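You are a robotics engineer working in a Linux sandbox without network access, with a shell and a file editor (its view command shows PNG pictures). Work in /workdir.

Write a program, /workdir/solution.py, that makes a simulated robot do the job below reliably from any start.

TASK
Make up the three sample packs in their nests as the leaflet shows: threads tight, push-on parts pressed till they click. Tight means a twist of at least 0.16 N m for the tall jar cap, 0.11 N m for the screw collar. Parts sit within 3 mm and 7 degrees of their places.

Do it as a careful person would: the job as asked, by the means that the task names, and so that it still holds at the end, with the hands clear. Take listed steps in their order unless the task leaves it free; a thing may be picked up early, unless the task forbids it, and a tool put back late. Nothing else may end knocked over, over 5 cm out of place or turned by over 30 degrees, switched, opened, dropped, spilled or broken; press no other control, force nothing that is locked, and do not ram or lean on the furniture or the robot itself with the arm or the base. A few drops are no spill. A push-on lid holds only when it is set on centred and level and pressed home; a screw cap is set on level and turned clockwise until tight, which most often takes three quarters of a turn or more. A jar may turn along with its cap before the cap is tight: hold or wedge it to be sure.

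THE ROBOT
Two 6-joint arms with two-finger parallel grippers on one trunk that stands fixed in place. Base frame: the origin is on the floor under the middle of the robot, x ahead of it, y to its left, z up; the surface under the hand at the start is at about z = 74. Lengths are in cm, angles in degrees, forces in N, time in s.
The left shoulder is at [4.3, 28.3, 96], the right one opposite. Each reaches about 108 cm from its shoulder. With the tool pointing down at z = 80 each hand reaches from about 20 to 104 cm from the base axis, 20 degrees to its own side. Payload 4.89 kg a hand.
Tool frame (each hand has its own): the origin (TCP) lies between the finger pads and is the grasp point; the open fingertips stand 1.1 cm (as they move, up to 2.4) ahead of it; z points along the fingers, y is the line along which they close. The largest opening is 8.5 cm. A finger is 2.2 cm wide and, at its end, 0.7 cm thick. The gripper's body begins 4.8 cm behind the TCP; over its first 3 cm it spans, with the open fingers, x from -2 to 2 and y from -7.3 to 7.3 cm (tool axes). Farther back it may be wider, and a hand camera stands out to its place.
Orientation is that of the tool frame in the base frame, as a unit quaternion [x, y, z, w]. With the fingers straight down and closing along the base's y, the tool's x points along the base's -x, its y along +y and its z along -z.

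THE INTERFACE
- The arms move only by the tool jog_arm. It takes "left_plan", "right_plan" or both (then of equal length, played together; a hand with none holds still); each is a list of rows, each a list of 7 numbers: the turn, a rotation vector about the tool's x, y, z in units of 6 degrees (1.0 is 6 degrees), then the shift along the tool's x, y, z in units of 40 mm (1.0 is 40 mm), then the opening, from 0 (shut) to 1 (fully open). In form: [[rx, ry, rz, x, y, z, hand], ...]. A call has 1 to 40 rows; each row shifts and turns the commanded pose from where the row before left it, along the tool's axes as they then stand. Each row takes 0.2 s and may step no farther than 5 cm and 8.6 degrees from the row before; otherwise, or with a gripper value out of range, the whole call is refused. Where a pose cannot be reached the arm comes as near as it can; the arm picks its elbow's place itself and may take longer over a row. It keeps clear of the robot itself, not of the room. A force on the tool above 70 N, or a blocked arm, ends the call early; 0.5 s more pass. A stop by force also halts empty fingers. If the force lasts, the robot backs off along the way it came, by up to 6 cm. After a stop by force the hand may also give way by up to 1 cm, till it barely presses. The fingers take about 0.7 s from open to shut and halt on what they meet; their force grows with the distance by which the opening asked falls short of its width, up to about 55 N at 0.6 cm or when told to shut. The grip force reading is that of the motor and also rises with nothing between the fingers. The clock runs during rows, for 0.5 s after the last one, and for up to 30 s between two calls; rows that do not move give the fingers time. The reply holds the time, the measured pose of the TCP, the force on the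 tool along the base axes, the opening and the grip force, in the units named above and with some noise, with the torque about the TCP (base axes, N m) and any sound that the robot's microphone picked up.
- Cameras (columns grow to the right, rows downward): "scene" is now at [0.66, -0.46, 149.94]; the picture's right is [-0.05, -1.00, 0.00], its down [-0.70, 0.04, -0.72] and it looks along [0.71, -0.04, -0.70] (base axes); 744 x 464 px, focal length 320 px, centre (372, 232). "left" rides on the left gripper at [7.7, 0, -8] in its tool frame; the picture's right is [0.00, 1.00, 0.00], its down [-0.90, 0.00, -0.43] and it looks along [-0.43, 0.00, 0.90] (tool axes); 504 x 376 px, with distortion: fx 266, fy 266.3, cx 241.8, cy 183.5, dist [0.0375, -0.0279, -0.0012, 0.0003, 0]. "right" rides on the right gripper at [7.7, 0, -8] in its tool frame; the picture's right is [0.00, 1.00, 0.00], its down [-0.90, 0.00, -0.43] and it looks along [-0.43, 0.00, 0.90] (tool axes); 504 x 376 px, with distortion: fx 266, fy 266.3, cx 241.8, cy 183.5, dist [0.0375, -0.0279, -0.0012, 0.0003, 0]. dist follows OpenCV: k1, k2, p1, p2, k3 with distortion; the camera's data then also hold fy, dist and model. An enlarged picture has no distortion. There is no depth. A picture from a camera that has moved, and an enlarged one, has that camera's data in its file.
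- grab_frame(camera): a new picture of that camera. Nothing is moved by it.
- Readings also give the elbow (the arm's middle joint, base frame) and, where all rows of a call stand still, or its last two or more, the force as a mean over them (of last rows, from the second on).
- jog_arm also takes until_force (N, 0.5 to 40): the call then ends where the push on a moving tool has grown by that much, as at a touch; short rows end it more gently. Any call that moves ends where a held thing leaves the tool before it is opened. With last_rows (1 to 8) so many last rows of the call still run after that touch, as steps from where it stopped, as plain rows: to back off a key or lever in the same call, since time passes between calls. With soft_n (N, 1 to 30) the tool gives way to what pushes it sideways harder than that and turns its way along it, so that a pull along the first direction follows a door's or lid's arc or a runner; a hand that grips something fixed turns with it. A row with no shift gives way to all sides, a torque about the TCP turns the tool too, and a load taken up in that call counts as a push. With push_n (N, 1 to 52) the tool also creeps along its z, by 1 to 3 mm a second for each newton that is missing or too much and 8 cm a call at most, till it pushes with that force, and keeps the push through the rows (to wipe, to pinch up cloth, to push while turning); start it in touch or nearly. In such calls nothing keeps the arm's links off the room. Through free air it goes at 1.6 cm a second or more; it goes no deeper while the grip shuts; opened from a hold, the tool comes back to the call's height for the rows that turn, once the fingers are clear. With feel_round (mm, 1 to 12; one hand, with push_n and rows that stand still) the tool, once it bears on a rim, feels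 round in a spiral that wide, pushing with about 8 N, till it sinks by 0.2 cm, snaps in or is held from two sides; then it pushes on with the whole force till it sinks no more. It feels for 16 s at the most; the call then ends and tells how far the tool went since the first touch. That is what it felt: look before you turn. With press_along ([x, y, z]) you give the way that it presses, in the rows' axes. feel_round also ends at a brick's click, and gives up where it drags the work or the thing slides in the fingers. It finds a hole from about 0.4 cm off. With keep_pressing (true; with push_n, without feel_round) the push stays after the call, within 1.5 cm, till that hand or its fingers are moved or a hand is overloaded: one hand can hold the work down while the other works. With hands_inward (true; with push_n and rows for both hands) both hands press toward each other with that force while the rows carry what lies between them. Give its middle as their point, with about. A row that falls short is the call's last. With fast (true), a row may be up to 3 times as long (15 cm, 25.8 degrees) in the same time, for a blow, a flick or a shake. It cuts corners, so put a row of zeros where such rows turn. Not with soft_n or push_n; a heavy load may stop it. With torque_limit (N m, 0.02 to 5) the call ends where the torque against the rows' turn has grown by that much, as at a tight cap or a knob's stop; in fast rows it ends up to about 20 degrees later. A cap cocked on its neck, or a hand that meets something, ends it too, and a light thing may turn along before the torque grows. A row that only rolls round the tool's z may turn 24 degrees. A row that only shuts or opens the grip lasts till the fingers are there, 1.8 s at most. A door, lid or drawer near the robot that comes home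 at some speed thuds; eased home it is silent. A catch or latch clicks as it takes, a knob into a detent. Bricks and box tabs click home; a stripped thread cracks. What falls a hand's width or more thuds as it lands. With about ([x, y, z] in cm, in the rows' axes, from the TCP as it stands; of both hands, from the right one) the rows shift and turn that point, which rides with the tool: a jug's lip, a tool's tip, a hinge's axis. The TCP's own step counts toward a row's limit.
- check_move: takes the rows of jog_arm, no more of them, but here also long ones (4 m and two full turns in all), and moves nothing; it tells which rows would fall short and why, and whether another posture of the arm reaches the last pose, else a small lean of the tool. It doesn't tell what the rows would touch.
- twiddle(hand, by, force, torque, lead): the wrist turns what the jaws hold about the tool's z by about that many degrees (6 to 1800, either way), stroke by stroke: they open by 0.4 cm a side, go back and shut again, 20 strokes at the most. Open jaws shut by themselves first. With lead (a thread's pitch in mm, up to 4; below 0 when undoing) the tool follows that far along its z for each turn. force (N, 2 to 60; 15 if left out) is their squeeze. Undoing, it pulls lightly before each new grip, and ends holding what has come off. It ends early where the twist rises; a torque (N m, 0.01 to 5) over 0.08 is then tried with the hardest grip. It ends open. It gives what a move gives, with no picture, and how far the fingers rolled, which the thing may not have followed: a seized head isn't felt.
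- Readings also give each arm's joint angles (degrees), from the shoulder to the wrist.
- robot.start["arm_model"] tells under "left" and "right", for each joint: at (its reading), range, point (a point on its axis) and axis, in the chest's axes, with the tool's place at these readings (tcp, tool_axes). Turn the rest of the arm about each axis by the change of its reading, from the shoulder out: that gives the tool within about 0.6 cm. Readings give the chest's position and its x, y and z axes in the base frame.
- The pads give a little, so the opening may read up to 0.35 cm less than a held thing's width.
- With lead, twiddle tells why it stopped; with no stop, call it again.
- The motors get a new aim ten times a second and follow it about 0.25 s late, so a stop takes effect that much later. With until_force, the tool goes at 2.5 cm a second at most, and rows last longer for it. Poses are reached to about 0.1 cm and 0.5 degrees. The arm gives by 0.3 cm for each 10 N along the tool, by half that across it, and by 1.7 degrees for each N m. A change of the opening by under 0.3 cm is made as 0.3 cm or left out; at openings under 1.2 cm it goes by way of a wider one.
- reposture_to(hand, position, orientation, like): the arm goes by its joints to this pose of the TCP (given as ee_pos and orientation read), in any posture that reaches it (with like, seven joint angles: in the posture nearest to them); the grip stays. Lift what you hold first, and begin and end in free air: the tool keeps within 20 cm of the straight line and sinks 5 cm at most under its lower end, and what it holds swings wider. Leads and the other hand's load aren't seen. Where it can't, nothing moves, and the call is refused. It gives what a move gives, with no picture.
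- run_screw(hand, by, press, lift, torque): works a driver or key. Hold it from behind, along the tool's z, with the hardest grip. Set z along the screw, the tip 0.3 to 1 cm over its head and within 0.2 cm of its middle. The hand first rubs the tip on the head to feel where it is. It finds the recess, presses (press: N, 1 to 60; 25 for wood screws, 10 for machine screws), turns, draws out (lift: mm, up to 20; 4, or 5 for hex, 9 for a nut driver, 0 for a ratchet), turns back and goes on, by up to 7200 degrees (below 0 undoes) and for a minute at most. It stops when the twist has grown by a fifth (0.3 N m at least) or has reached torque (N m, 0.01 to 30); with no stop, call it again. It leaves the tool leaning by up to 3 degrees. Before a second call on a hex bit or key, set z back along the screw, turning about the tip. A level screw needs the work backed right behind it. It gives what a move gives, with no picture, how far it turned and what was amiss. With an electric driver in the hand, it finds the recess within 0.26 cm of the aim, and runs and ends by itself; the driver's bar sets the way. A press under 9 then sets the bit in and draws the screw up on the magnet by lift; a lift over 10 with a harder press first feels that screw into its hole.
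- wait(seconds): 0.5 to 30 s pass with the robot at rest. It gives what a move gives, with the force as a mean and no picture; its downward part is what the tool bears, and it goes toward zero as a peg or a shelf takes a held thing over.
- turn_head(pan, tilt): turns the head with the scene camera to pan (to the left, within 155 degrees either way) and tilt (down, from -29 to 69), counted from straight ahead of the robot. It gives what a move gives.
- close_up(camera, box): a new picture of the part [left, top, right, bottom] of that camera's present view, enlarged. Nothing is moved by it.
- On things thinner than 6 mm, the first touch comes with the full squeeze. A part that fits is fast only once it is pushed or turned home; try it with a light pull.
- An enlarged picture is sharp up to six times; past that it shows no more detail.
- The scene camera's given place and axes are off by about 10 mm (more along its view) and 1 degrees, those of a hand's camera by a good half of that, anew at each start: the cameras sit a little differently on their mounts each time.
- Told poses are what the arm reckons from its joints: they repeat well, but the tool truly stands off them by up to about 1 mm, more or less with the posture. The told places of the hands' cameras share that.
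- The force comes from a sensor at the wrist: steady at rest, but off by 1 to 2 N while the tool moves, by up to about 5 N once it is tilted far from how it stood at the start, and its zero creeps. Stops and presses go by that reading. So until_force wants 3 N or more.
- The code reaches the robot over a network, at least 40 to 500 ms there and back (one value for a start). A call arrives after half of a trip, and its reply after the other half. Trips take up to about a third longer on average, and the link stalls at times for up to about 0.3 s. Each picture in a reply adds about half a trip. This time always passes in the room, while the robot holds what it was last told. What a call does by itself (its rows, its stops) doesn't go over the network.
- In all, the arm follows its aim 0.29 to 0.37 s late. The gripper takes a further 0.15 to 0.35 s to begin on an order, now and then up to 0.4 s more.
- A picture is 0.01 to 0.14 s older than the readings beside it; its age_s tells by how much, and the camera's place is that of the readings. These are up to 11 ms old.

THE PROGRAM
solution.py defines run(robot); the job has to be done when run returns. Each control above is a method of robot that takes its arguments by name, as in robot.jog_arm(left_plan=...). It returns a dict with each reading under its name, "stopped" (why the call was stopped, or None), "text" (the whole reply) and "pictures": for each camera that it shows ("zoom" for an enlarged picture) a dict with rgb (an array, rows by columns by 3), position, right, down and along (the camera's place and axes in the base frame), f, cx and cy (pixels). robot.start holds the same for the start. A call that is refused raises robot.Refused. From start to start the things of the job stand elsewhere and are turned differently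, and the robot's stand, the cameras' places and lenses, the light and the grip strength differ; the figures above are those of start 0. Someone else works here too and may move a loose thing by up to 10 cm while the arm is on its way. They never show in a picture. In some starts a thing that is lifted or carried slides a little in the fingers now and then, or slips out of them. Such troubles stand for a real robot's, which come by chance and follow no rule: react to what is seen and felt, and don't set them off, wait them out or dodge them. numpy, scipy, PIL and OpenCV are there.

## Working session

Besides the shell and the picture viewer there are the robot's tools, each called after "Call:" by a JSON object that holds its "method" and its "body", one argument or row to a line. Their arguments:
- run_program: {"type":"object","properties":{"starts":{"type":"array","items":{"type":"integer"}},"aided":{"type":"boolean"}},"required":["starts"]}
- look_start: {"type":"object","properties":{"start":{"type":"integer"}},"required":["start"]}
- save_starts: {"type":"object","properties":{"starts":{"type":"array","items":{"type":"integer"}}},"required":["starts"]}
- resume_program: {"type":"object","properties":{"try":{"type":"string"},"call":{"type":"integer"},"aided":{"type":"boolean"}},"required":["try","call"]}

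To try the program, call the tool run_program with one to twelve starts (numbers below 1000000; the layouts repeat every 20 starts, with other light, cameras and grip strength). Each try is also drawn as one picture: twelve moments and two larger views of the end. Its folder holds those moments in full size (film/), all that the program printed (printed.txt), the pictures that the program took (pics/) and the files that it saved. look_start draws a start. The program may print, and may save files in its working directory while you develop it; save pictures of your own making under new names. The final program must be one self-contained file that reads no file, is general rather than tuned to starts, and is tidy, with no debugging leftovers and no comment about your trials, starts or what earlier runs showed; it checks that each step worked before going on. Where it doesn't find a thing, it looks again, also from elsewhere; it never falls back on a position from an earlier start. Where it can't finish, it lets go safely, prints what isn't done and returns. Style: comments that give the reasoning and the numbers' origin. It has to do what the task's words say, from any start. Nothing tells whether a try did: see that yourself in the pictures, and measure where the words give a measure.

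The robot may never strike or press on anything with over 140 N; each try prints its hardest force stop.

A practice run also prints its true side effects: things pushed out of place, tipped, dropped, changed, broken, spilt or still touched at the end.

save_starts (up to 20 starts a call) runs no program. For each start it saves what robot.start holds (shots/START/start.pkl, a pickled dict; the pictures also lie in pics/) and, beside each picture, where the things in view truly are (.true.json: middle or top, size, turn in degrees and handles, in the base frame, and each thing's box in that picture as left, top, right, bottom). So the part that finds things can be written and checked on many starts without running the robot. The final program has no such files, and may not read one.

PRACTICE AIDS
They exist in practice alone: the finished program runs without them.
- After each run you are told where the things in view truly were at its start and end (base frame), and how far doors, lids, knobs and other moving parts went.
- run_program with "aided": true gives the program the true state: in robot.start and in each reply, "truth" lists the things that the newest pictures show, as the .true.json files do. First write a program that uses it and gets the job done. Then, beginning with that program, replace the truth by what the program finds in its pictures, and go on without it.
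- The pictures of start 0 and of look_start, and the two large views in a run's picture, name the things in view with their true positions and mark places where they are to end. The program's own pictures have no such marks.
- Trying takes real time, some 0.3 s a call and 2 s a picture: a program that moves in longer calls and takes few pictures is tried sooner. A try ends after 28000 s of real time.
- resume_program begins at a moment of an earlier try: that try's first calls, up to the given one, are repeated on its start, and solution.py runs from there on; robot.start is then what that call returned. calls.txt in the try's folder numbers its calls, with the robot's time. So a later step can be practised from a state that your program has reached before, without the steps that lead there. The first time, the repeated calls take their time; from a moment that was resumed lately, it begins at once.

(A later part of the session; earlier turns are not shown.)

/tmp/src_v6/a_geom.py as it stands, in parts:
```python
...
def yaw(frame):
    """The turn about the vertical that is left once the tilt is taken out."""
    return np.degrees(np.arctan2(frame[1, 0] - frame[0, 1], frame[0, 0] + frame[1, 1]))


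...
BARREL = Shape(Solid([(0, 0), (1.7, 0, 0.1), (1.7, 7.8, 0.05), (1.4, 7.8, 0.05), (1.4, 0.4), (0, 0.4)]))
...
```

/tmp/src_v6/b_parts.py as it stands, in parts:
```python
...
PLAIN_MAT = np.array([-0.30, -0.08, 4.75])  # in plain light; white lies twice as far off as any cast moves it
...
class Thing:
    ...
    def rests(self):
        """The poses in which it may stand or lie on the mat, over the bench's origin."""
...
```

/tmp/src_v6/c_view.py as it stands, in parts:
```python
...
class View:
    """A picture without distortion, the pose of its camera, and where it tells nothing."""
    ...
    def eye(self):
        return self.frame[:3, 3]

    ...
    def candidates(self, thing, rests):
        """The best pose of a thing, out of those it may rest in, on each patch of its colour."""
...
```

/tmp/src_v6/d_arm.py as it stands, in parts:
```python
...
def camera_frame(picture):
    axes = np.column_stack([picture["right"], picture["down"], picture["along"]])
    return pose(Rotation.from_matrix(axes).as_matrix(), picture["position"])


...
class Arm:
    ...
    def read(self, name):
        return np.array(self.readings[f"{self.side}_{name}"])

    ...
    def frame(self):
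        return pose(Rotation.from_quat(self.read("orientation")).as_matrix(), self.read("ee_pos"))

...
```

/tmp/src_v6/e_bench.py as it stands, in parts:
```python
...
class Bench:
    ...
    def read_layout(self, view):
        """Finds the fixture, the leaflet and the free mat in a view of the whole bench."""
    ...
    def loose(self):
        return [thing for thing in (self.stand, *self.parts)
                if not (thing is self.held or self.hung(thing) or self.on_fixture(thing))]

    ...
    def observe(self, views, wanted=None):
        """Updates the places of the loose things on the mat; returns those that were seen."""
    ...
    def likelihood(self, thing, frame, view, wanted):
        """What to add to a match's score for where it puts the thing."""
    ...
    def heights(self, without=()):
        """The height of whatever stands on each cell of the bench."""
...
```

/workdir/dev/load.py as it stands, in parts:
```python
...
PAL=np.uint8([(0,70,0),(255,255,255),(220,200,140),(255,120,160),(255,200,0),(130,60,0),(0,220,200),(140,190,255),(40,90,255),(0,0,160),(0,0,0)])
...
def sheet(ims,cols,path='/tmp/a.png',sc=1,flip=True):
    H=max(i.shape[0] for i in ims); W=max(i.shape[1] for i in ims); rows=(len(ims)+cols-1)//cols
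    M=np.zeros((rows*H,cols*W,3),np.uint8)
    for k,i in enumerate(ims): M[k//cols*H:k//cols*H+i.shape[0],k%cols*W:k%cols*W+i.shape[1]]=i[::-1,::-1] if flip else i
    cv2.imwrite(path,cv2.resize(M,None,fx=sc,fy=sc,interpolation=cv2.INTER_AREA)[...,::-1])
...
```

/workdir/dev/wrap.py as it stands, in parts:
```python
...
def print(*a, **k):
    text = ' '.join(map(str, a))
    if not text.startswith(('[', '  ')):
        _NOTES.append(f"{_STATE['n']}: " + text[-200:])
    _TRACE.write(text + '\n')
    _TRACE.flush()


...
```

Call:
{"method": "run_program", "body": {
  "starts": [2000,3103,4204,5306,6408,7509,8611,9712,10815,11916,13018,14119]
}}

```text
start 2000: the program ran to its end; ended at 698 s after 403 calls; force stops 0; side effects: none; picture: runs/035_start2000/film.png
truly, at the start (base frame, cm): square jar middle [65.2, -4.5, 76.3], turned -47.0 degrees; refill pod middle [73.9, 32.5, 76.2], turned -28.0 degrees; sealing disc middle [97.5, 39.3, 75.0], turned -149.0 degrees; square bottle middle [94.3, -22.4, 78.0], turned 22.0 degrees; dip tube pump middle [82.9, -17.7, 79.2], turned -65.0 degrees; airless barrel middle [79.3, -39.3, 77.9], turned 155.0 degrees; follower piston middle [69.5, -13.6, 74.8], turned 4.0 degrees; tall jar cap middle [60.9, 15.8, 75.5], turned 42.0 degrees; screw collar middle [59.8, -22.8, 74.9], turned 29.0 degrees; spout head middle [86.1, -32.6, 75.0], turned 25.0 degrees; airless pump middle [72.5, -45.2, 75.8], turned 143.0 degrees; airless actuator middle [90.5, 40.4, 74.8], turned 143.0 degrees; blue overcap middle [85.5, 32.0, 75.5], turned 84.0 degrees; dip tube stand middle [82.9, -17.7, 77.6], turned -65.0 degrees
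truly, at the end (base frame, cm): square jar middle [78.5, 9.6, 77.7], turned -92.0 degrees; refill pod middle [78.5, 9.6, 78.2], turned -47.0 degrees; sealing disc middle [78.5, 9.6, 80.8], turned -165.0 degrees; square bottle middle [78.5, 1.0, 79.4], turned -91.0 degrees; dip tube pump middle [78.6, 1.0, 81.4], turned -52.0 degrees; airless barrel middle [78.5, -7.6, 79.3], turned -89.0 degrees; follower piston middle [78.5, -7.6, 76.6], turned 20.0 degrees; tall jar cap middle [78.5, 9.6, 80.7], turned -129.0 degrees; screw collar middle [78.5, 1.0, 83.0], turned 48.0 degrees; spout head middle [77.7, 1.0, 86.0], turned -91.0 degrees; airless pump middle [78.5, -7.6, 84.1], turned 174.0 degrees; blue overcap middle [78.5, -7.6, 85.8], turned 54.0 degrees
all three packs are made up

start 3103: the program ran to its end; ended at 829 s after 400 calls; force stops 0; side effects: none; picture: runs/035_start3103/film.png
truly, at the start (base frame, cm): square jar middle [87.8, 27.8, 76.3], turned 150.0 degrees; refill pod middle [53.3, -7.5, 76.2], turned 10.0 degrees; sealing disc middle [75.6, 15.4, 75.0], turned -35.0 degrees; square bottle middle [54.8, -35.7, 78.0], turned 40.0 degrees; dip tube pump middle [78.0, -39.9, 79.2], turned -51.0 degrees; airless barrel middle [87.6, -33.1, 77.9], turned 179.0 degrees; follower piston middle [87.7, -55.8, 74.8], turned -163.0 degrees; tall jar cap middle [62.6, 33.6, 75.5], turned -24.0 degrees; screw collar middle [64.5, -8.3, 74.9], turned -172.0 degrees; spout head middle [64.6, -1.9, 75.0], turned 11.0 degrees; airless pump middle [81.0, -48.5, 75.8], turned 60.0 degrees; airless actuator middle [59.4, -5.3, 74.8], turned -73.0 degrees; blue overcap middle [80.9, -12.4, 75.5], turned -177.0 degrees; dip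 tube stand middle [78.0, -39.9, 77.6], turned -51.0 degrees
truly, at the end (base frame, cm): square jar middle [73.5, -0.4, 77.7], turned -92.0 degrees; refill pod middle [73.5, -0.4, 78.2], turned 8.0 degrees; sealing disc middle [73.4, -0.4, 80.8], turned -51.0 degrees; square bottle middle [73.5, -9.0, 79.4], turned -91.0 degrees; airless barrel middle [73.5, -17.6, 79.3], turned -91.0 degrees; tall jar cap middle [73.5, -0.4, 80.7], turned 135.0 degrees; screw collar middle [73.5, -9.0, 83.0], turned -166.0 degrees; spout head middle [72.7, -9.0, 86.0], turned -89.0 degrees; airless pump middle [73.5, -17.6, 84.1], turned 75.0 degrees; airless actuator middle [73.5, -17.6, 85.9], turned -87.0 degrees; blue overcap middle [73.5, -17.6, 85.8], turned -177.0 degrees
all three packs are made up

start 4204: the program ran to its end; ended at 813 s after 405 calls; force stops 0; side effects: none; picture: runs/035_start4204/film.png
truly, at the start (base frame, cm): square jar middle [70.6, 26.1, 76.3], turned -109.0 degrees; refill pod middle [74.9, 11.3, 76.2], turned -89.0 degrees; sealing disc middle [81.8, 30.0, 75.0], turned 102.0 degrees; square bottle middle [64.4, -56.3, 78.0], turned -147.0 degrees; dip tube pump middle [82.5, -40.1, 79.2], turned -109.0 degrees; airless barrel middle [51.3, -45.2, 77.9], turned 150.0 degrees; follower piston middle [73.3, -28.8, 74.8], turned -138.0 degrees; tall jar cap middle [54.8, -4.1, 75.5], turned 19.0 degrees; screw collar middle [75.5, -10.7, 74.9], turned 159.0 degrees; spout head middle [73.5, -35.6, 75.0], turned -164.0 degrees; airless pump middle [58.2, -20.7, 75.8], turned 61.0 degrees; airless actuator middle [61.0, 35.1, 74.8], turned 56.0 degrees; blue overcap middle [48.8, 11.6, 75.5], turned -14.0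 degrees; dip tube stand middle [82.5, -40.1, 77.6], turned -109.0 degrees; leaflet middle [92.6, -10.8, 87.3], turned -95.0 degrees; approved bin middle [98.2, -63.0, 77.7], turned -92.0 degrees
truly, at the end (base frame, cm): square jar middle [68.5, -0.4, 77.7], turned -92.0 degrees; refill pod middle [68.5, -0.4, 78.2], turned -106.0 degrees; sealing disc middle [68.5, -0.3, 80.8], turned 71.0 degrees; square bottle middle [68.5, -9.0, 79.4], turned -92.0 degrees; airless barrel middle [68.5, -17.6, 79.3], turned -92.0 degrees; follower piston middle [68.5, -17.6, 76.6], turned -125.0 degrees; tall jar cap middle [68.5, -0.4, 80.7], turned -155.0 degrees; screw collar middle [68.5, -9.0, 83.0], turned 170.0 degrees; spout head middle [67.7, -9.0, 86.0], turned -89.0 degrees; airless pump middle [68.5, -17.6, 84.1], turned 61.0 degrees; airless actuator middle [68.5, -17.6, 85.9], turned 10.0 degrees; blue overcap middle [68.5, -17.6, 85.8], turned -29.0 degrees
trying again: the screw collar is not where it was
all three packs are made up

start 5306: the program ran to its end; ended at 730 s after 416 calls; force stops 0; side effects: none; picture: runs/035_start5306/film.png
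truly, at the start (base frame, cm): square jar middle [60.5, 26.8, 76.3], turned -36.0 degrees; refill pod middle [64.4, 14.1, 76.2], turned -43.0 degrees; sealing disc middle [76.0, 31.0, 75.0], turned 163.0 degrees; square bottle middle [62.2, -29.8, 78.0], turned -127.0 degrees; dip tube pump middle [70.7, -38.1, 79.2], turned -84.0 degrees; airless barrel middle [53.3, -49.6, 77.9], turned -82.0 degrees; follower piston middle [56.4, -44.1, 74.8], turned 30.0 degrees; tall jar cap middle [46.9, 10.7, 75.5], turned -88.0 degrees; screw collar middle [69.9, -20.7, 74.9], turned 121.0 degrees; spout head middle [69.6, -14.7, 75.0], turned 118.0 degrees; airless pump middle [52.9, -38.4, 75.8], turned -89.0 degrees; airless actuator middle [73.4, 22.0, 74.8], turned 174.0 degrees; blue overcap middle [43.3, -11.1, 75.5], turned -136.0 degrees; dip tube stand middle [70.7, -38.1, 77.6], turned -84.0 degrees; leaflet middle [85.9, -10.3, 87.3], turned -84.0 degrees
truly, at the end (base frame, cm): square jar middle [58.5, -0.4, 77.7], turned -92.0 degrees; refill pod middle [58.5, -0.4, 78.2], turned -59.0 degrees; sealing disc middle [58.5, -0.4, 80.7], turned 127.0 degrees; square bottle middle [58.5, -9.0, 79.4], turned -91.0 degrees; dip tube pump middle [58.5, -9.0, 81.4], turned -56.0 degrees; airless barrel middle [58.5, -17.6, 79.3], turned -92.0 degrees; tall jar cap middle [58.5, -0.4, 80.7], turned 83.0 degrees; screw collar middle [58.5, -9.0, 83.0], turned 140.0 degrees; spout head middle [57.7, -9.0, 86.0], turned -89.0 degrees; airless pump middle [58.5, -17.6, 84.1], turned -76.0 degrees; airless actuator middle [58.5, -17.6, 85.9], turned 142.0 degrees; blue overcap middle [58.5, -17.6, 85.8], turned -137.0 degrees
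all three packs are made up

start 6408: the program ran to its end; ended at 744 s after 364 calls; force stops 0; side effects: none; picture: runs/035_start6408/film.png
truly, at the start (base frame, cm): square jar middle [68.4, 38.6, 76.3], turned -98.0 degrees; refill pod middle [51.4, -2.6, 76.2], turned -58.0 degrees; sealing disc middle [51.1, 18.4, 75.0], turned 149.0 degrees; square bottle middle [76.6, -25.8, 78.0], turned 2.0 degrees; dip tube pump middle [74.0, -16.8, 79.2], turned -113.0 degrees; airless barrel middle [48.4, -39.4, 77.9], turned -143.0 degrees; follower piston middle [64.4, -35.6, 74.8], turned 124.0 degrees; tall jar cap middle [79.7, 27.3, 75.5], turned 100.0 degrees; screw collar middle [66.3, -44.8, 74.9], turned 96.0 degrees; spout head middle [74.9, -33.0, 75.0], turned 155.0 degrees; airless pump middle [47.6, -25.5, 75.8], turned -52.0 degrees; airless actuator middle [74.8, 9.5, 74.8], turned 34.0 degrees; blue overcap middle [55.8, 37.4, 75.5], turned 41.0 degrees; dip tube stand middle [74.0, -16.8, 77.6], turned -113.0 degrees
truly, at the end (base frame, cm): square jar middle [63.5, 14.6, 77.7], turned -92.0 degrees; refill pod middle [63.5, 14.5, 78.2], turned -45.0 degrees; sealing disc middle [63.5, 14.5, 80.7], turned 149.0 degrees; square bottle middle [63.5, 6.0, 79.4], turned -92.0 degrees; dip tube pump middle [63.5, 6.0, 81.4], turned -84.0 degrees; airless barrel middle [63.5, -2.6, 79.3], turned -91.0 degrees; tall jar cap middle [63.5, 14.6, 80.7], turned -92.0 degrees; screw collar middle [63.5, 6.0, 83.0], turned 151.0 degrees; spout head middle [62.7, 6.0, 86.0], turned -89.0 degrees; airless pump middle [63.5, -2.6, 84.1], turned -37.0 degrees; airless actuator middle [63.5, -2.6, 85.9], turned 19.0 degrees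; blue overcap middle [63.5, -2.6, 85.8], turned 10.0 degrees
all three packs are made up

start 7509: the program ran to its end; ended at 1933 s after 857 calls; force stops 0; side effects: none; picture: runs/035_start7509/film.png
truly, at the start (base frame, cm): square jar middle [82.1, 14.3, 76.3], turned 175.0 degrees; refill pod middle [63.0, -3.2, 76.2], turned 64.0 degrees; sealing disc middle [66.9, 7.0, 75.0], turned 162.0 degrees; square bottle middle [59.5, -45.7, 78.0], turned 42.0 degrees; dip tube pump middle [74.7, -30.7, 79.2], turned -74.0 degrees; airless barrel middle [56.7, -33.1, 77.9], turned -139.0 degrees; follower piston middle [58.8, -24.4, 74.8], turned 44.0 degrees; tall jar cap middle [65.6, 17.0, 75.5], turned -38.0 degrees; screw collar middle [82.6, -16.5, 74.9], turned -159.0 degrees; spout head middle [89.0, -39.2, 75.0], turned -74.0 degrees; airless pump middle [63.3, -33.3, 75.8], turned 90.0 degrees; airless actuator middle [76.3, 22.1, 74.8], turned -96.0 degrees; blue overcap middle [77.1, 37.1, 75.5], turned 158.0 degrees; dip tube stand middle [74.7, -30.7, 77.6], turned -74.0 degrees
truly, at the end (base frame, cm): square jar middle [73.5, -0.4, 77.7], turned -92.0 degrees; refill pod middle [73.5, -0.4, 78.2], turned 48.0 degrees; sealing disc middle [73.5, -0.4, 80.8], turned 161.0 degrees; square bottle middle [73.5, -9.0, 79.4], turned -91.0 degrees; dip tube pump middle [73.6, -9.0, 81.4], turned -60.0 degrees; airless barrel middle [56.7, -33.1, 77.9], turned -139.0 degrees; follower piston middle [58.8, -24.4, 74.8], turned 44.0 degrees; tall jar cap middle [73.5, -0.4, 80.7], turned 134.0 degrees; screw collar middle [73.5, -9.0, 83.0], turned -145.0 degrees; spout head middle [72.7, -9.0, 86.0], turned -90.0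 degrees; airless pump middle [63.3, -33.3, 75.8], turned 90.0 degrees; airless actuator middle [76.3, 22.1, 74.8], turned -96.0 degrees; blue overcap middle [77.1, 37.1, 75.5], turned 158.0 degrees
trying again: the airless barrel is nowhere to be seen
trying again: the airless barrel is nowhere to be seen
trying again: the airless barrel is nowhere to be seen
trying again: the airless barrel is nowhere to be seen
trying again: the dip tube pump is nowhere to be seen
trying again: the dip tube pump is nowhere to be seen
trying again: the dip tube pump is nowhere to be seen
trying again: the dip tube pump is nowhere to be seen
trying again: the airless barrel is nowhere to be seen
trying again: the airless barrel is nowhere to be seen
trying again: the airless barrel is nowhere to be seen
trying again: the airless barrel is nowhere to be seen
not done: airless barrel, follower piston, airless pump, airless actuator, blue overcap

start 8611: the program ran to its end; ended at 802 s after 419 calls; force stops 0; side effects: none; picture: runs/035_start8611/film.png
truly, at the start (base frame, cm): square jar middle [57.7, 22.3, 76.3], turned -172.0 degrees; refill pod middle [80.9, -6.5, 76.2], turned -80.0 degrees; sealing disc middle [79.3, 12.5, 75.0], turned 60.0 degrees; square bottle middle [52.3, 4.0, 78.0], turned -148.0 degrees; dip tube pump middle [71.6, -19.7, 79.2], turned -78.0 degrees; airless barrel middle [81.7, -31.7, 77.9], turned 151.0 degrees; follower piston middle [59.6, -22.7, 74.8], turned -115.0 degrees; tall jar cap middle [70.0, 55.9, 75.5], turned 25.0 degrees; screw collar middle [73.7, -40.8, 74.9], turned -128.0 degrees; spout head middle [57.0, -38.8, 75.0], turned -159.0 degrees; airless pump middle [56.5, -11.5, 75.8], turned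 99.0 degrees; airless actuator middle [70.3, 36.9, 74.8], turned 61.0 degrees; blue overcap middle [68.0, 30.1, 75.5], turned 28.0 degrees; dip tube stand middle [71.6, -19.7, 77.6], turned -78.0 degrees; approved bin middle [98.2, -48.0, 77.7], turned -92.0 degrees; leaflet middle [97.5, -2.8, 87.3], turned -86.0 degrees
truly, at the end (base frame, cm): square jar middle [68.5, 14.6, 77.7], turned -92.0 degrees; refill pod middle [68.5, 14.6, 78.2], turned -68.0 degrees; sealing disc middle [68.5, 14.6, 80.8], turned 58.0 degrees; square bottle middle [68.5, 6.0, 79.4], turned -92.0 degrees; dip tube pump middle [68.6, 6.0, 81.4], turned -51.0 degrees; airless barrel middle [68.5, -2.6, 79.3], turned -91.0 degrees; tall jar cap middle [68.5, 14.6, 80.7], turned -176.0 degrees; screw collar middle [68.5, 6.0, 83.0], turned -91.0 degrees; spout head middle [67.7, 6.0, 86.0], turned -89.0 degrees; airless pump middle [68.5, -2.6, 84.1], turned 114.0 degrees; airless actuator middle [68.5, -2.6, 85.9], turned 32.0 degrees; blue overcap middle [68.5, -2.6, 85.8], turned -2.0 degrees
trying again: the square jar is not where it was
all three packs are made up

start 9712: the program ran to its end; ended at 690 s after 396 calls; force stops 0; side effects: none; picture: runs/035_start9712/film.png
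truly, at the start (base frame, cm): square jar middle [48.3, 21.8, 76.3], turned 14.0 degrees; refill pod middle [70.9, 19.3, 76.2], turned -34.0 degrees; sealing disc middle [74.0, 7.0, 75.0], turned 177.0 degrees; square bottle middle [57.8, -39.2, 78.0], turned -100.0 degrees; dip tube pump middle [75.6, -28.0, 79.2], turned -119.0 degrees; airless barrel middle [51.6, -27.5, 77.9], turned 84.0 degrees; follower piston middle [45.0, -30.2, 74.8], turned -137.0 degrees; tall jar cap middle [77.7, 30.3, 75.5], turned 36.0 degrees; screw collar middle [68.0, -23.4, 74.9], turned -42.0 degrees; spout head middle [43.1, -9.1, 75.0], turned -156.0 degrees; airless pump middle [54.9, -13.4, 75.8], turned 37.0 degrees; airless actuator middle [51.7, 13.5, 74.8], turned 123.0 degrees; blue overcap middle [60.2, 43.6, 75.5], turned -21.0 degrees; dip tube stand middle [75.6, -28.0, 77.6], turned -119.0 degrees; approved bin middle [93.2, -53.0, 77.7], turned -92.0 degrees; leaflet middle [88.5, -0.6, 87.3], turned -93.0 degrees
truly, at the end (base frame, cm): square jar middle [63.5, 9.6, 77.7], turned -92.0 degrees; refill pod middle [63.5, 9.6, 78.2], turned -51.0 degrees; sealing disc middle [63.5, 9.6, 80.8], turned 175.0 degrees; square bottle middle [63.5, 1.0, 79.4], turned -92.0 degrees; dip tube pump middle [63.5, 1.0, 81.4], turned -91.0 degrees; airless barrel middle [63.5, -7.6, 79.3], turned -91.0 degrees; tall jar cap middle [63.5, 9.6, 80.7], turned -169.0 degrees; screw collar middle [63.5, 1.0, 83.0], turned -6.0 degrees; spout head middle [62.6, 1.0, 86.0], turned -89.0 degrees; airless pump middle [63.5, -7.6, 84.1], turned 52.0 degrees; airless actuator middle [63.5, -7.6, 85.9], turned 107.0 degrees; blue overcap middle [63.5, -7.6, 85.8], turned -66.0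 degrees
all three packs are made up

start 10815: the program ran to its end; ended at 918 s after 427 calls; force stops 0; side effects: none; picture: runs/035_start10815/film.png
truly, at the start (base frame, cm): square jar middle [75.8, 25.1, 76.3], turned 48.0 degrees; refill pod middle [86.0, 37.7, 76.2], turned -176.0 degrees; sealing disc middle [57.5, 6.8, 75.0], turned 28.0 degrees; square bottle middle [76.1, -32.8, 78.0], turned 119.0 degrees; dip tube pump middle [82.2, -42.6, 79.2], turned -96.0 degrees; airless barrel middle [53.2, -44.7, 77.9], turned 115.0 degrees; follower piston middle [94.4, -41.8, 74.8], turned 78.0 degrees; tall jar cap middle [59.0, 19.8, 75.5], turned -78.0 degrees; screw collar middle [70.7, -48.3, 74.9], turned -13.0 degrees; spout head middle [49.1, -20.7, 75.0], turned -9.0 degrees; airless pump middle [66.9, -40.3, 75.8], turned -155.0 degrees; airless actuator middle [75.2, 13.6, 74.8], turned 100.0 degrees; blue overcap middle [63.4, -0.3, 75.5], turned 134.0 degrees; dip tube stand middle [82.2, -42.6, 77.6], turned -96.0 degrees
truly, at the end (base frame, cm): square jar middle [73.5, -0.4, 77.7], turned -92.0 degrees; sealing disc middle [73.5, -0.4, 80.8], turned 26.0 degrees; square bottle middle [73.5, -9.0, 79.4], turned -92.0 degrees; airless barrel middle [73.5, -17.6, 79.3], turned -84.0 degrees; follower piston middle [73.5, -17.6, 76.6], turned 119.0 degrees; tall jar cap middle [73.5, -0.4, 80.7], turned 97.0 degrees; screw collar middle [73.5, -9.0, 83.0], turned 24.0 degrees; spout head middle [72.7, -9.1, 86.0], turned -89.0 degrees; airless pump middle [73.5, -17.6, 84.1], turned -134.0 degrees; airless actuator middle [73.5, -17.6, 85.9], turned 70.0 degrees; blue overcap middle [73.5, -17.6, 85.8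], turned 127.0 degrees
trying again: the sealing disc is not where it was
all three packs are made up

start 11916: the program ran to its end; ended at 15 s after 26 calls; force stops 0; side effects: none; picture: runs/035_start11916/film.png
truly, at the start (base frame, cm): square jar middle [63.1, -3.9, 76.3], turned 18.0 degrees; refill pod middle [90.9, 19.8, 76.2], turned 122.0 degrees; sealing disc middle [55.5, 17.3, 75.0], turned -51.0 degrees; square bottle middle [66.5, -42.9, 78.0], turned 96.0 degrees; dip tube pump middle [79.9, -23.6, 79.2], turned -106.0 degrees; airless barrel middle [84.0, -8.6, 77.9], turned 163.0 degrees; follower piston middle [80.0, -30.6, 74.8], turned -59.0 degrees; tall jar cap middle [64.8, 29.9, 75.5], turned -176.0 degrees; screw collar middle [63.5, -27.0, 74.9], turned 174.0 degrees; spout head middle [60.0, -11.4, 75.0], turned -162.0 degrees; airless pump middle [62.8, -17.1, 75.8], turned 164.0 degrees; airless actuator middle [97.0, 35.8, 74.8], turned 97.0 degrees; blue overcap middle [76.9, 21.4, 75.5], turned -27.0 degrees; dip tube stand middle [79.9, -23.6, 77.6], turned -106.0 degrees; leaflet middle [97.6, -7.3, 87.3], turned -90.0 degrees
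truly, at the end (base frame, cm): square jar middle [63.1, -3.9, 76.3], turned 18.0 degrees; refill pod middle [90.9, 19.8, 76.2], turned 122.0 degrees; sealing disc middle [55.5, 17.3, 75.0], turned -51.0 degrees; square bottle middle [66.5, -42.9, 78.0], turned 96.0 degrees; dip tube pump middle [79.9, -23.6, 79.2], turned -106.0 degrees; airless barrel middle [84.0, -8.6, 77.9], turned 163.0 degrees; follower piston middle [80.0, -30.6, 74.8], turned -59.0 degrees; tall jar cap middle [64.8, 29.9, 75.5], turned -176.0 degrees; screw collar middle [63.5, -27.0, 74.9], turned 174.0 degrees; spout head middle [60.0, -11.4, 75.0], turned -162.0 degrees; airless pump middle [62.8, -17.1, 75.8], turned 164.0 degrees; airless actuator middle [97.0, 35.8, 74.8], turned 97.0 degrees; blue overcap middle [76.9, 21.4, 75.5], turned -27.0 degrees
looking again: the fixture is not in sight
looking again: the right camera does not make out the fixture
looking again: the fixture is not in sight
stopped: the fixture was not found
not done: square jar, square bottle, airless barrel, refill pod, dip tube pump, follower piston, sealing disc, screw collar, airless pump, tall jar cap, spout head, airless actuator, blue overcap

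start 13018: the program ran to its end; ended at 714 s after 401 calls; force stops 0; side effects: none; picture: runs/035_start13018/film.png
truly, at the start (base frame, cm): square jar middle [59.2, 31.4, 76.3], turned 128.0 degrees; refill pod middle [83.9, 3.3, 76.2], turned 152.0 degrees; sealing disc middle [80.2, 27.6, 75.0], turned 136.0 degrees; square bottle middle [48.4, -18.1, 78.0], turned 124.0 degrees; dip tube pump middle [75.1, -25.9, 79.2], turned -116.0 degrees; airless barrel middle [84.5, -7.6, 77.9], turned 63.0 degrees; follower piston middle [61.1, -24.8, 74.8], turned 66.0 degrees; tall jar cap middle [56.9, 14.5, 75.5], turned 12.0 degrees; screw collar middle [86.5, -46.1, 74.9], turned -143.0 degrees; spout head middle [62.2, -33.4, 75.0], turned 165.0 degrees; airless pump middle [93.2, -30.0, 75.8], turned 162.0 degrees; airless actuator middle [87.1, 14.6, 74.8], turned 163.0 degrees; blue overcap middle [87.9, 25.1, 75.5], turned -79.0 degrees; dip tube stand middle [75.1, -25.9, 77.6], turned -116.0 degrees
truly, at the end (base frame, cm): square jar middle [73.5, 4.6, 77.7], turned -91.0 degrees; refill pod middle [73.5, 4.6, 78.2], turned 153.0 degrees; sealing disc middle [73.5, 4.5, 80.7], turned 118.0 degrees; square bottle middle [73.5, -4.0, 79.4], turned -92.0 degrees; airless barrel middle [73.5, -12.7, 79.3], turned -90.0 degrees; tall jar cap middle [73.5, 4.6, 80.7], turned -174.0 degrees; screw collar middle [73.5, -4.0, 83.0], turned -108.0 degrees; spout head middle [72.6, -4.0, 86.0], turned -90.0 degrees; airless pump middle [73.5, -12.7, 84.1], turned 176.0 degrees; airless actuator middle [73.5, -12.7, 85.9], turned 133.0 degrees; blue overcap middle [73.5, -12.7, 85.8], turned -109.0 degrees
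all three packs are made up

start 14119: the program ran to its end; ended at 809 s after 388 calls; force stops 0; side effects: none; picture: runs/035_start14119/film.png
truly, at the start (base frame, cm): square jar middle [80.8, 7.1, 76.3], turned -132.0 degrees; refill pod middle [55.1, 43.3, 76.2], turned -115.0 degrees; sealing disc middle [81.7, 50.0, 75.0], turned -75.0 degrees; square bottle middle [72.2, -47.1, 78.0], turned 99.0 degrees; dip tube pump middle [73.4, -20.8, 79.2], turned -53.0 degrees; airless barrel middle [88.7, -34.7, 77.9], turned 150.0 degrees; follower piston middle [77.0, -28.4, 74.8], turned -117.0 degrees; tall jar cap middle [90.4, 31.1, 75.5], turned -160.0 degrees; screw collar middle [82.2, -20.4, 74.9], turned -67.0 degrees; spout head middle [61.8, -24.2, 75.0], turned 94.0 degrees; airless pump middle [58.0, -43.6, 75.8], turned -126.0 degrees; airless actuator middle [77.0, 41.7, 74.8], turned 53.0 degrees; blue overcap middle [70.7, 26.8, 75.5], turned 53.0 degrees; dip tube stand middle [73.4, -20.8, 77.6], turned -53.0 degrees
truly, at the end (base frame, cm): square jar middle [68.5, 9.6, 77.7], turned -92.0 degrees; refill pod middle [68.5, 9.6, 78.2], turned -147.0 degrees; sealing disc middle [68.5, 9.6, 80.7], turned -107.0 degrees; square bottle middle [68.5, 1.0, 79.4], turned -92.0 degrees; dip tube pump middle [68.5, 1.0, 81.4], turned -40.0 degrees; airless barrel middle [68.5, -7.6, 79.3], turned -90.0 degrees; follower piston middle [68.5, -7.6, 76.6], turned -102.0 degrees; tall jar cap middle [68.5, 9.6, 80.7], turned -1.0 degrees; screw collar middle [68.5, 1.0, 83.0], turned -45.0 degrees; spout head middle [67.7, 1.0, 86.0], turned -89.0 degrees; airless pump middle [68.5, -7.6, 84.1], turned -96.0 degrees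; airless actuator middle [68.5, -7.6, 85.9], turned 22.0 degrees; blue overcap middle [68.5, -7.6, 85.8], turned 24.0 degrees
all three packs are made up
```

```bash
cd /workdir; ls runs/035_start11916/pics | grep png | head -12; ls runs/035_start7509/pics | grep png | head -14; cat dev/load.py | head -60; python3 - <<'EOF'
import cv2,numpy as np,glob
ims=[]
for r in ('035_start11916','035_start7509'):
    p='/workdir/runs/'+r+'/pics/'
    s=sorted(glob.glob(p+'*scene.png'))[1]
    row=[cv2.resize(cv2.imread(f),(520,330),interpolation=cv2.INTER_AREA) for f in (s,p+'000_left.png',p+'000_right.png')]
    ims.append(np.hstack(row))
cv2.imwrite('/tmp/a.png',np.vstack(ims))
EOF
```

```text
000_left.png
000_right.png
000_scene.png
005_scene.png
006_zoom.png
007_zoom.png
008_zoom.png
009_zoom.png
010_zoom.png
011_zoom.png
013_scene.png
014_zoom.png
000_left.png
000_right.png
000_scene.png
005_scene.png
006_zoom.png
007_zoom.png
008_zoom.png
009_zoom.png
010_zoom.png
011_zoom.png
014_zoom.png
016_zoom.png
019_zoom.png
021_zoom.png
import glob,pickle,time,sys
SRC=''.join(open(f).read() for f in sorted(glob.glob('/workdir/src/[a-z]_*.py')))
open('/tmp/sol.py','w').write(SRC)
exec(compile(SRC,'/tmp/sol.py','exec'))
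np.set_printoptions(precision=3,suppress=True,linewidth=170)
PAL=np.uint8([(0,70,0),(255,255,255),(220,200,140),(255,120,160),(255,200,0),(130,60,0),(0,220,200),(140,190,255),(40,90,255),(0,0,160),(0,0,0)])
def draw(v,P=None,im=None,col=(255,0,0)):
    if im is None:
        im=np.uint8(v.rgb).copy(); im[v.blind>0]=im[v.blind>0]//2+np.uint8([0,0,90])
    if P is not None:
        for u in v.project(P):
            if abs(u).max()<5000: cv2.circle(im,tuple(np.int32(np.round(u*16))),10,col,-1,cv2.LINE_AA,4)
    return im
def sheet(ims,cols,path='/tmp/a.png',sc=1,flip=True):
    H=max(i.shape[0] for i in ims); W=max(i.shape[1] for i in ims); rows=(len(ims)+cols-1)//cols
    M=np.zeros((rows*H,cols*W,3),np.uint8)
    for k,i in enumerate(ims): M[k//cols*H:k//cols*H+i.shape[0],k%cols*W:k%cols*W+i.shape[1]]=i[::-1,::-1] if flip else i
    cv2.imwrite(path,cv2.resize(M,None,fx=sc,fy=sc,interpolation=cv2.INTER_AREA)[...,::-1])
def recs(pat):
    return [r for f in sorted(glob.glob(f'/workdir/runs/{pat}/views.pkl')) for r in pickle.load(open(f,'rb'))]
def view_of(r):
    p=dict(r['pic']); p['rgb']=cv2.imread("/workdir/"+r['file'])[...,::-1].copy()
    v=View(p,r['tool']@r['mount']); v.raw=p['rgb']
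    v.blind|=v.outline([apply(r['tool'],q) for q in hand_pieces(r['gap'])],0.2)
    return v
def bench_of(r):
    b=Bench()
    for t in [b.fixture,b.leaflet,b.stand,*b.parts]:
        t.frame=r['frames'][t.name]
        if t.name in r['fitted']: t.fitted=True
    return b
def part_of(b,name): return next(p for p in b.parts if p.name==name)
def true_frame(r,part):
    t=r['truth'][part.name]
    R=spin(z=t['yaw']+90)
    return shift(*t['centre'])@R@shift(0.85*(part.shape is SPOUT),0,-part.shape.height/2)
def crop(v,im,P,m=15,size=420):
    u=v.project(P); lo=np.maximum(u.min(0)-m,0).astype(int); hi=(u.max(0)+m).astype(int)
    c=im[lo[1]:hi[1],lo[0]:hi[0]]; s=size/max(c.shape[:2]); return cv2.resize(c,None,fx=s,fy=s,interpolation=cv2.INTER_CUBIC)
_mats={}
def view_of(r):
    p=dict(r['pic']); p['rgb']=cv2.imread("/workdir/"+r['file'])[...,::-1].copy()
    key=r['run'],r['side']
    if key not in _mats:
        q=[x for x in pickle.load(open('/workdir/'+r['run']+'/views.pkl','rb')) if x['side']==r['side']][0]
        pq=dict(q['pic']); pq['rgb']=cv2.imread("/workdir/"+q['file'])[...,::-1].copy()
        _mats[key]=View(pq,np.eye(4)).mat
    v=View(p,r['tool']@r['mount'],_mats[key]); v.raw=p['rgb']
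    v.blind|=v.outline([apply(r['tool'],q) for q in hand_pieces(r['gap'])],0.2)
    return v
def _no(): raise Trouble('no grip')
```

View /tmp/a.png

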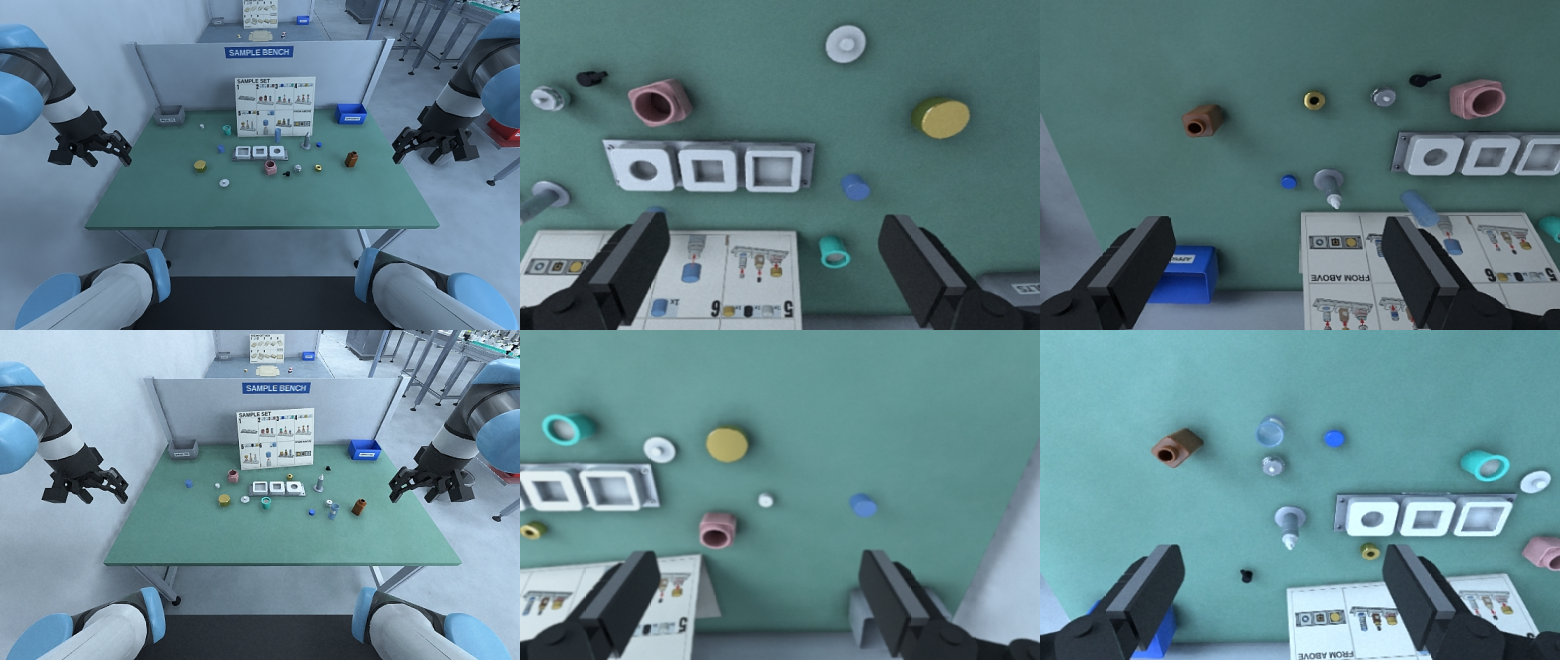

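```bash
cd /workdir; export OPENBLAS_NUM_THREADS=1; cat > /tmp/t.py <<'EOF'
exec(open('/workdir/dev/load.py').read())
import json
def pic(f):
    j=json.load(open(f[:-4]+'.json')); return dict(rgb=cv2.imread(f)[...,::-1].copy(), f=j.get('f',300), cx=j.get('cx',0), cy=j.get('cy',0))
def col(p,box):
    r,g,b=np.log(np.float32(p['rgb'][box[1]:box[3],box[0]:box[2]])+6).transpose(2,0,1)
    return np.median(np.dstack([r-g,b-g,(r+g+b)/3]).reshape(-1,3),0)
p=pic('/workdir/runs/035_start11916/pics/005_scene.png'); print('11916 scene: mat', col(p,(250,280,500,310)), 'partition', col(p,(240,90,310,140)), 'estimate', View(p,np.eye(4)).mat)
p=pic('/workdir/runs/035_start7509/pics/000_right.png'); print('7509 right: mat', col(p,(250,10,500,100)), 'estimate', View(p,np.eye(4)).mat)
mat=PLAIN_MAT
for f in sorted(glob.glob('/workdir/runs/035_start7509/pics/*zoom.png'))[6:32]:
    j=json.load(open(f[:-4]+'.json'))
    v=View(pic(f),np.eye(4),mat); mat=v.mat
    print(f[-12:-9], j.get('camera'), np.round(j['position']), mat)
EOF
python3 /tmp/t.py; ls shots | wc -l; ls shots/0 shots/0/pics; ls dev
```

```text
11916 scene: mat [-0.443  0.034  4.617] partition [-0.21   0.174  4.808] estimate [-0.3  -0.08  4.75]
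7509 right: mat [-0.444  0.035  4.959] estimate [-0.3  -0.08  4.75]
014 None [ 59.  -9. 104.] [-0.3  -0.08  4.75]
016 None [ 65.  -2. 101.] [-0.3  -0.08  4.75]
019 None [72.  0. 97.] [-0.3  -0.08  4.75]
021 None [65. -9. 95.] [-0.3  -0.08  4.75]
024 None [ 65. -16. 101.] [-0.3  -0.08  4.75]
026 None [ 72. -18.  97.] [-0.3  -0.08  4.75]
031 None [ 61.  -9. 104.] [-0.385 -0.012  4.857]
033 None [ 66.  -2. 101.] [-0.379 -0.01   4.771]
036 None [72. -0. 97.] [-0.375 -0.009  4.811]
038 None [65. -9. 95.] [-0.383 -0.012  4.826]
041 None [ 65. -16. 101.] [-0.392 -0.014  4.823]
044 None [ 72. -18.  97.] [-0.393 -0.015  4.805]
047 None [ 73.  14. 101.] [-0.396 -0.014  4.653]
049 None [72. 15. 90.] [-0.377 -0.018  4.646]
052 None [82.  4. 90.] [-0.393 -0.022  4.496]
055 None [82. 24. 90.] [-0.352 -0.011  4.813]
057 None [83. 22. 89.] [-0.353 -0.012  4.818]
064 None [66. -1. 91.] [-0.392 -0.014  4.636]
073 None [63. -1. 91.] [-0.392 -0.015  4.71 ]
077 None [ 51. -45. 103.] [-0.422  0.038  5.05 ]
080 None [ 52. -53.  92.] [-0.436  0.037  4.981]
082 None [ 67. -53.  92.] [-0.45   0.037  4.852]
086 None [ 65. -51.  93.] [-0.443  0.037  4.818]
092 None [66. -9. 93.] [-0.437  0.036  4.806]
099 None [64. -9. 93.] [-0.438  0.035  4.874]
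101 None [ 48. -33. 102.] [-0.428  0.04   4.933]
40
shots/0:
pics
start.pkl

shots/0/pics:
000_left.json
000_left.png
000_left.true.json
000_right.json
000_right.png
000_right.true.json
000_scene.json
000_scene.png
000_scene.true.json
c1.py
c2.py
c3.py
calls.py
case.py
drop.py
ed.py
exp1.py
fallen.py
faults.py
lib0.py
load.py
mk.sh
mont.py
moved.py
pics.py
plans.py
refine.py
replay.py
resume.py
resume.txt
screwlog.py
screws.py
shapefit.py
show.py
slides.py
studies.py
turned.py
vis.py
wrap.py
```

```bash
cd /workdir; export OPENBLAS_NUM_THREADS=1; cat > /tmp/t.py <<'EOF'
exec(open('/workdir/dev/load.py').read())
import json
def pic(f):
    j=json.load(open(f[:-4]+'.json')); return dict(rgb=cv2.imread(f)[...,::-1].copy(), f=j.get('f',300), cx=j.get('cx',0), cy=j.get('cy',0))
fs=sorted(glob.glob('/workdir/runs/035_start7509/pics/*zoom.png'))
ims=[]
for f in fs:
    n=int(f[-12:-9])
    if n in (101,) or 102<n<116 and n>110:
        p=pic(f); v=View(p,np.eye(4),np.array([-0.43,0.037,4.9])); print(n,v.mat)
        ims+= [p['rgb'],PAL[v.names]]
sheet(ims[:6],2,sc=0.8)
EOF
python3 /tmp/t.py
```

```text
101 [-0.428  0.04   4.933]
111 [-0.428  0.04   4.927]
114 [-0.432  0.044  4.826]
```

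View /tmp/a.png

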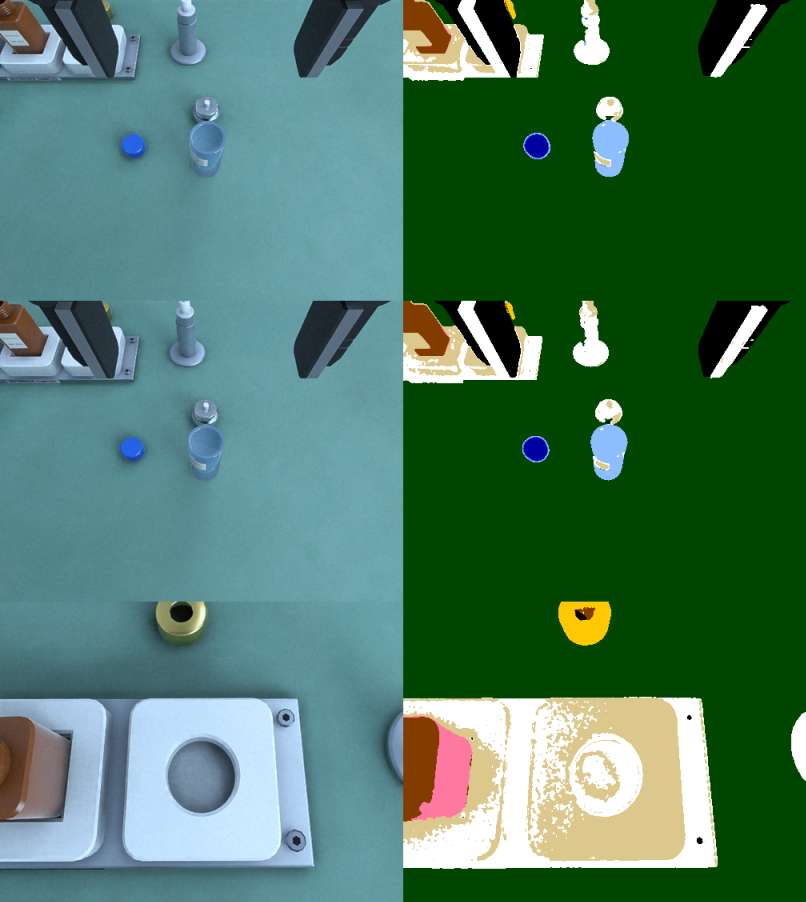

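Call:
{"method": "save_starts", "body": {
  "starts": [20000,20001,20002,20003,20004,20005,20006,20007,20008,20009,20010,20011,20012,20013,20014,20015,20016,20017,7509,11916]
}}

```text
shots/20000: start.pkl, pics/000_scene.true.json, pics/000_right.true.json, pics/000_left.true.json
shots/20001: start.pkl, pics/000_scene.true.json, pics/000_right.true.json, pics/000_left.true.json
shots/20002: start.pkl, pics/000_scene.true.json, pics/000_right.true.json, pics/000_left.true.json
shots/20003: start.pkl, pics/000_scene.true.json, pics/000_right.true.json, pics/000_left.true.json
shots/20004: start.pkl, pics/000_scene.true.json, pics/000_right.true.json, pics/000_left.true.json
shots/20005: start.pkl, pics/000_scene.true.json, pics/000_right.true.json, pics/000_left.true.json
shots/20006: start.pkl, pics/000_scene.true.json, pics/000_right.true.json, pics/000_left.true.json
shots/20007: start.pkl, pics/000_scene.true.json, pics/000_right.true.json, pics/000_left.true.json
shots/20008: start.pkl, pics/000_scene.true.json, pics/000_right.true.json, pics/000_left.true.json
shots/20009: start.pkl, pics/000_scene.true.json, pics/000_right.true.json, pics/000_left.true.json
shots/20010: start.pkl, pics/000_scene.true.json, pics/000_right.true.json, pics/000_left.true.json
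shots/20011: start.pkl, pics/000_scene.true.json, pics/000_right.true.json, pics/000_left.true.json
shots/20012: start.pkl, pics/000_scene.true.json, pics/000_right.true.json, pics/000_left.true.json
shots/20013: start.pkl, pics/000_scene.true.json, pics/000_right.true.json, pics/000_left.true.json
shots/20014: start.pkl, pics/000_scene.true.json, pics/000_right.true.json, pics/000_left.true.json
shots/20015: start.pkl, pics/000_scene.true.json, pics/000_right.true.json, pics/000_left.true.json
shots/20016: start.pkl, pics/000_scene.true.json, pics/000_right.true.json, pics/000_left.true.json
shots/20017: start.pkl, pics/000_scene.true.json, pics/000_right.true.json, pics/000_left.true.json
shots/7509: start.pkl, pics/000_scene.true.json, pics/000_right.true.json, pics/000_left.true.json
shots/11916: start.pkl, pics/000_scene.true.json, pics/000_right.true.json, pics/000_left.true.json
```

```bash
cd /workdir; export OPENBLAS_NUM_THREADS=1; cat runs/035_start7509/pics/101_zoom.json | head -c 400; echo; cat > /tmp/t.py <<'EOF'
exec(open('/workdir/dev/load.py').read())
import json
def pic(f):
    j=json.load(open(f[:-4]+'.json')); j['rgb']=cv2.imread(f)[...,::-1].copy(); return j
d='/workdir/runs/035_start7509/pics/'
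ps=[pic(d+'005_scene.png')]+[pic(d+f'{n:03d}_zoom.png') for n in range(6,12)]
b=Bench(); vs=[View(p,camera_frame(p)) for p in ps]
print([v.mat for v in vs])
b.read_layout(vs[0]); print('fixture',b.fixture.frame[:3,3],yaw(b.fixture.frame),'leaflet',None if b.leaflet.frame is None else (b.leaflet.frame[:3,3],yaw(b.leaflet.frame)))
for t in b.observe(vs[1:]): print(t.name,t.frame[:3,3])
p=pic(d+'101_zoom.png'); v=View(p,camera_frame(p),np.array([-0.43,0.037,4.9]))
for t in b.loose():
    for f,s in v.candidates(t,t.rests()): print(' cand',t.name,f[:3,3],round(s,2),b.likelihood(t,f,v,t.shape is BARREL))
chart=np.uint8(np.dstack([b.mat*100,(b.ground>0)*200,(b.heights()>0)*255]))[::-1,::-1]
sheet([PAL[vs[0].names],chart],2,flip=False,sc=0.8)
EOF
python3 /tmp/t.py
```

```text
{"position": [47.59, -32.59, 102.48], "right": [-0.0001, 1.0, -0.0042], "down": [0.9011, 0.0019, 0.4336], "along": [0.4336, -0.0037, -0.9011], "f": 306.5, "cx": 252.5, "cy": 209.5, "age_s": 0.056}
[array([-0.382, -0.017,  4.894], dtype=float32), array([-0.399, -0.016,  4.87 ], dtype=float32), array([-0.384, -0.017,  4.916], dtype=float32), array([-0.354, -0.017,  5.028], dtype=float32), array([-0.4  , -0.02 ,  4.768], dtype=float32), array([-0.389, -0.019,  4.791], dtype=float32), array([-0.369, -0.015,  4.997], dtype=float32)]
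fixture [72.086 -9.196 74.   ] 0.0 leaflet (array([88.681, -9.659, 74.   ]), np.float64(4.0))
airless actuator [73.872 22.038 74.   ]
sealing disc [64.728  7.153 74.   ]
tall jar cap [63.454 17.079 74.   ]
square bottle [ 57.656 -45.382  74.   ]
square jar [79.592 14.281 74.   ]
blue overcap [74.663 36.953 74.   ]
screw collar [ 80.162 -16.142  74.   ]
follower piston [ 56.714 -24.085  74.   ]
airless barrel [ 54.831 -32.753  74.   ]
spout head [ 87.256 -38.5    74.   ]
refill pod [60.917 -2.964 74.   ]
dip tube stand [ 72.677 -30.4    74.   ]
airless pump [ 61.279 -32.899  74.   ]
dip tube pump [ 72.677 -30.4    74.7  ]
 cand dip tube stand [ 60.998 -33.285  74.   ] 0.5 -0.3
 cand dip tube stand [71.741 -6.308 74.   ] 0.33 -1
 cand dip tube stand [ 73.683 -51.404  74.   ] 0.45 -1
 cand dip tube stand [ 72.244 -22.433  74.   ] 0.46 -0.3
 cand dip tube stand [ 75.298 -30.826  74.   ] 0.82 -0.3
 cand square bottle [75.448 -8.245 74.   ] 0.6 -1
 cand airless barrel [ 57.16  -33.282  74.   ] 0.9 0.1
 cand follower piston [ 59.151 -24.462  74.   ] 0.93 0.1
 cand sealing disc [ 64.628 -33.726  74.   ] 0.63 -1
 cand sealing disc [76.665 -3.609 74.   ] 0.49 -1
 cand sealing disc [ 82.823 -57.916  74.   ] 0.47 -1
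 cand sealing disc [ 71.461 -21.789  74.   ] 0.52 -1
 cand sealing disc [ 82.376 -30.217  74.   ] 0.38 -1
 cand screw collar [ 83.036 -16.39   74.   ] 0.54 -0.3
 cand airless pump [ 56.959 -33.229  74.   ] 0.6 -0.3
 cand airless pump [ 63.745 -33.383  74.   ] 0.76 -0.3
 cand airless pump [ 81.64 -11.33  74.  ] 0.5 -1
 cand airless pump [ 80.997 -56.428  74.   ] 0.51 -1
 cand airless pump [ 70.863 -21.882  74.   ] 0.52 -1
 cand airless pump [ 81.668 -30.407  74.   ] 0.64 -1
 cand spout head [83.342 -7.802 74.   ] 0.58 -1
 cand spout head [ 84.091 -60.398  74.   ] 0.54 -1
 cand spout head [83.407 -7.851 74.   ] 0.58 -1
 cand spout head [ 77.356 -55.85   74.   ] 0.38 -1
 cand airless actuator [ 57.322 -32.398  74.   ] 0.35 -1
 cand airless actuator [ 64.494 -32.783  74.   ] 0.54 -1
 cand airless actuator [ 82.867 -57.771  74.   ] 0.64 -1
 cand airless actuator [ 78.306 -19.694  74.   ] 0.52 -1
 cand airless actuator [ 83.765 -30.434  74.   ] 0.47 -1
```

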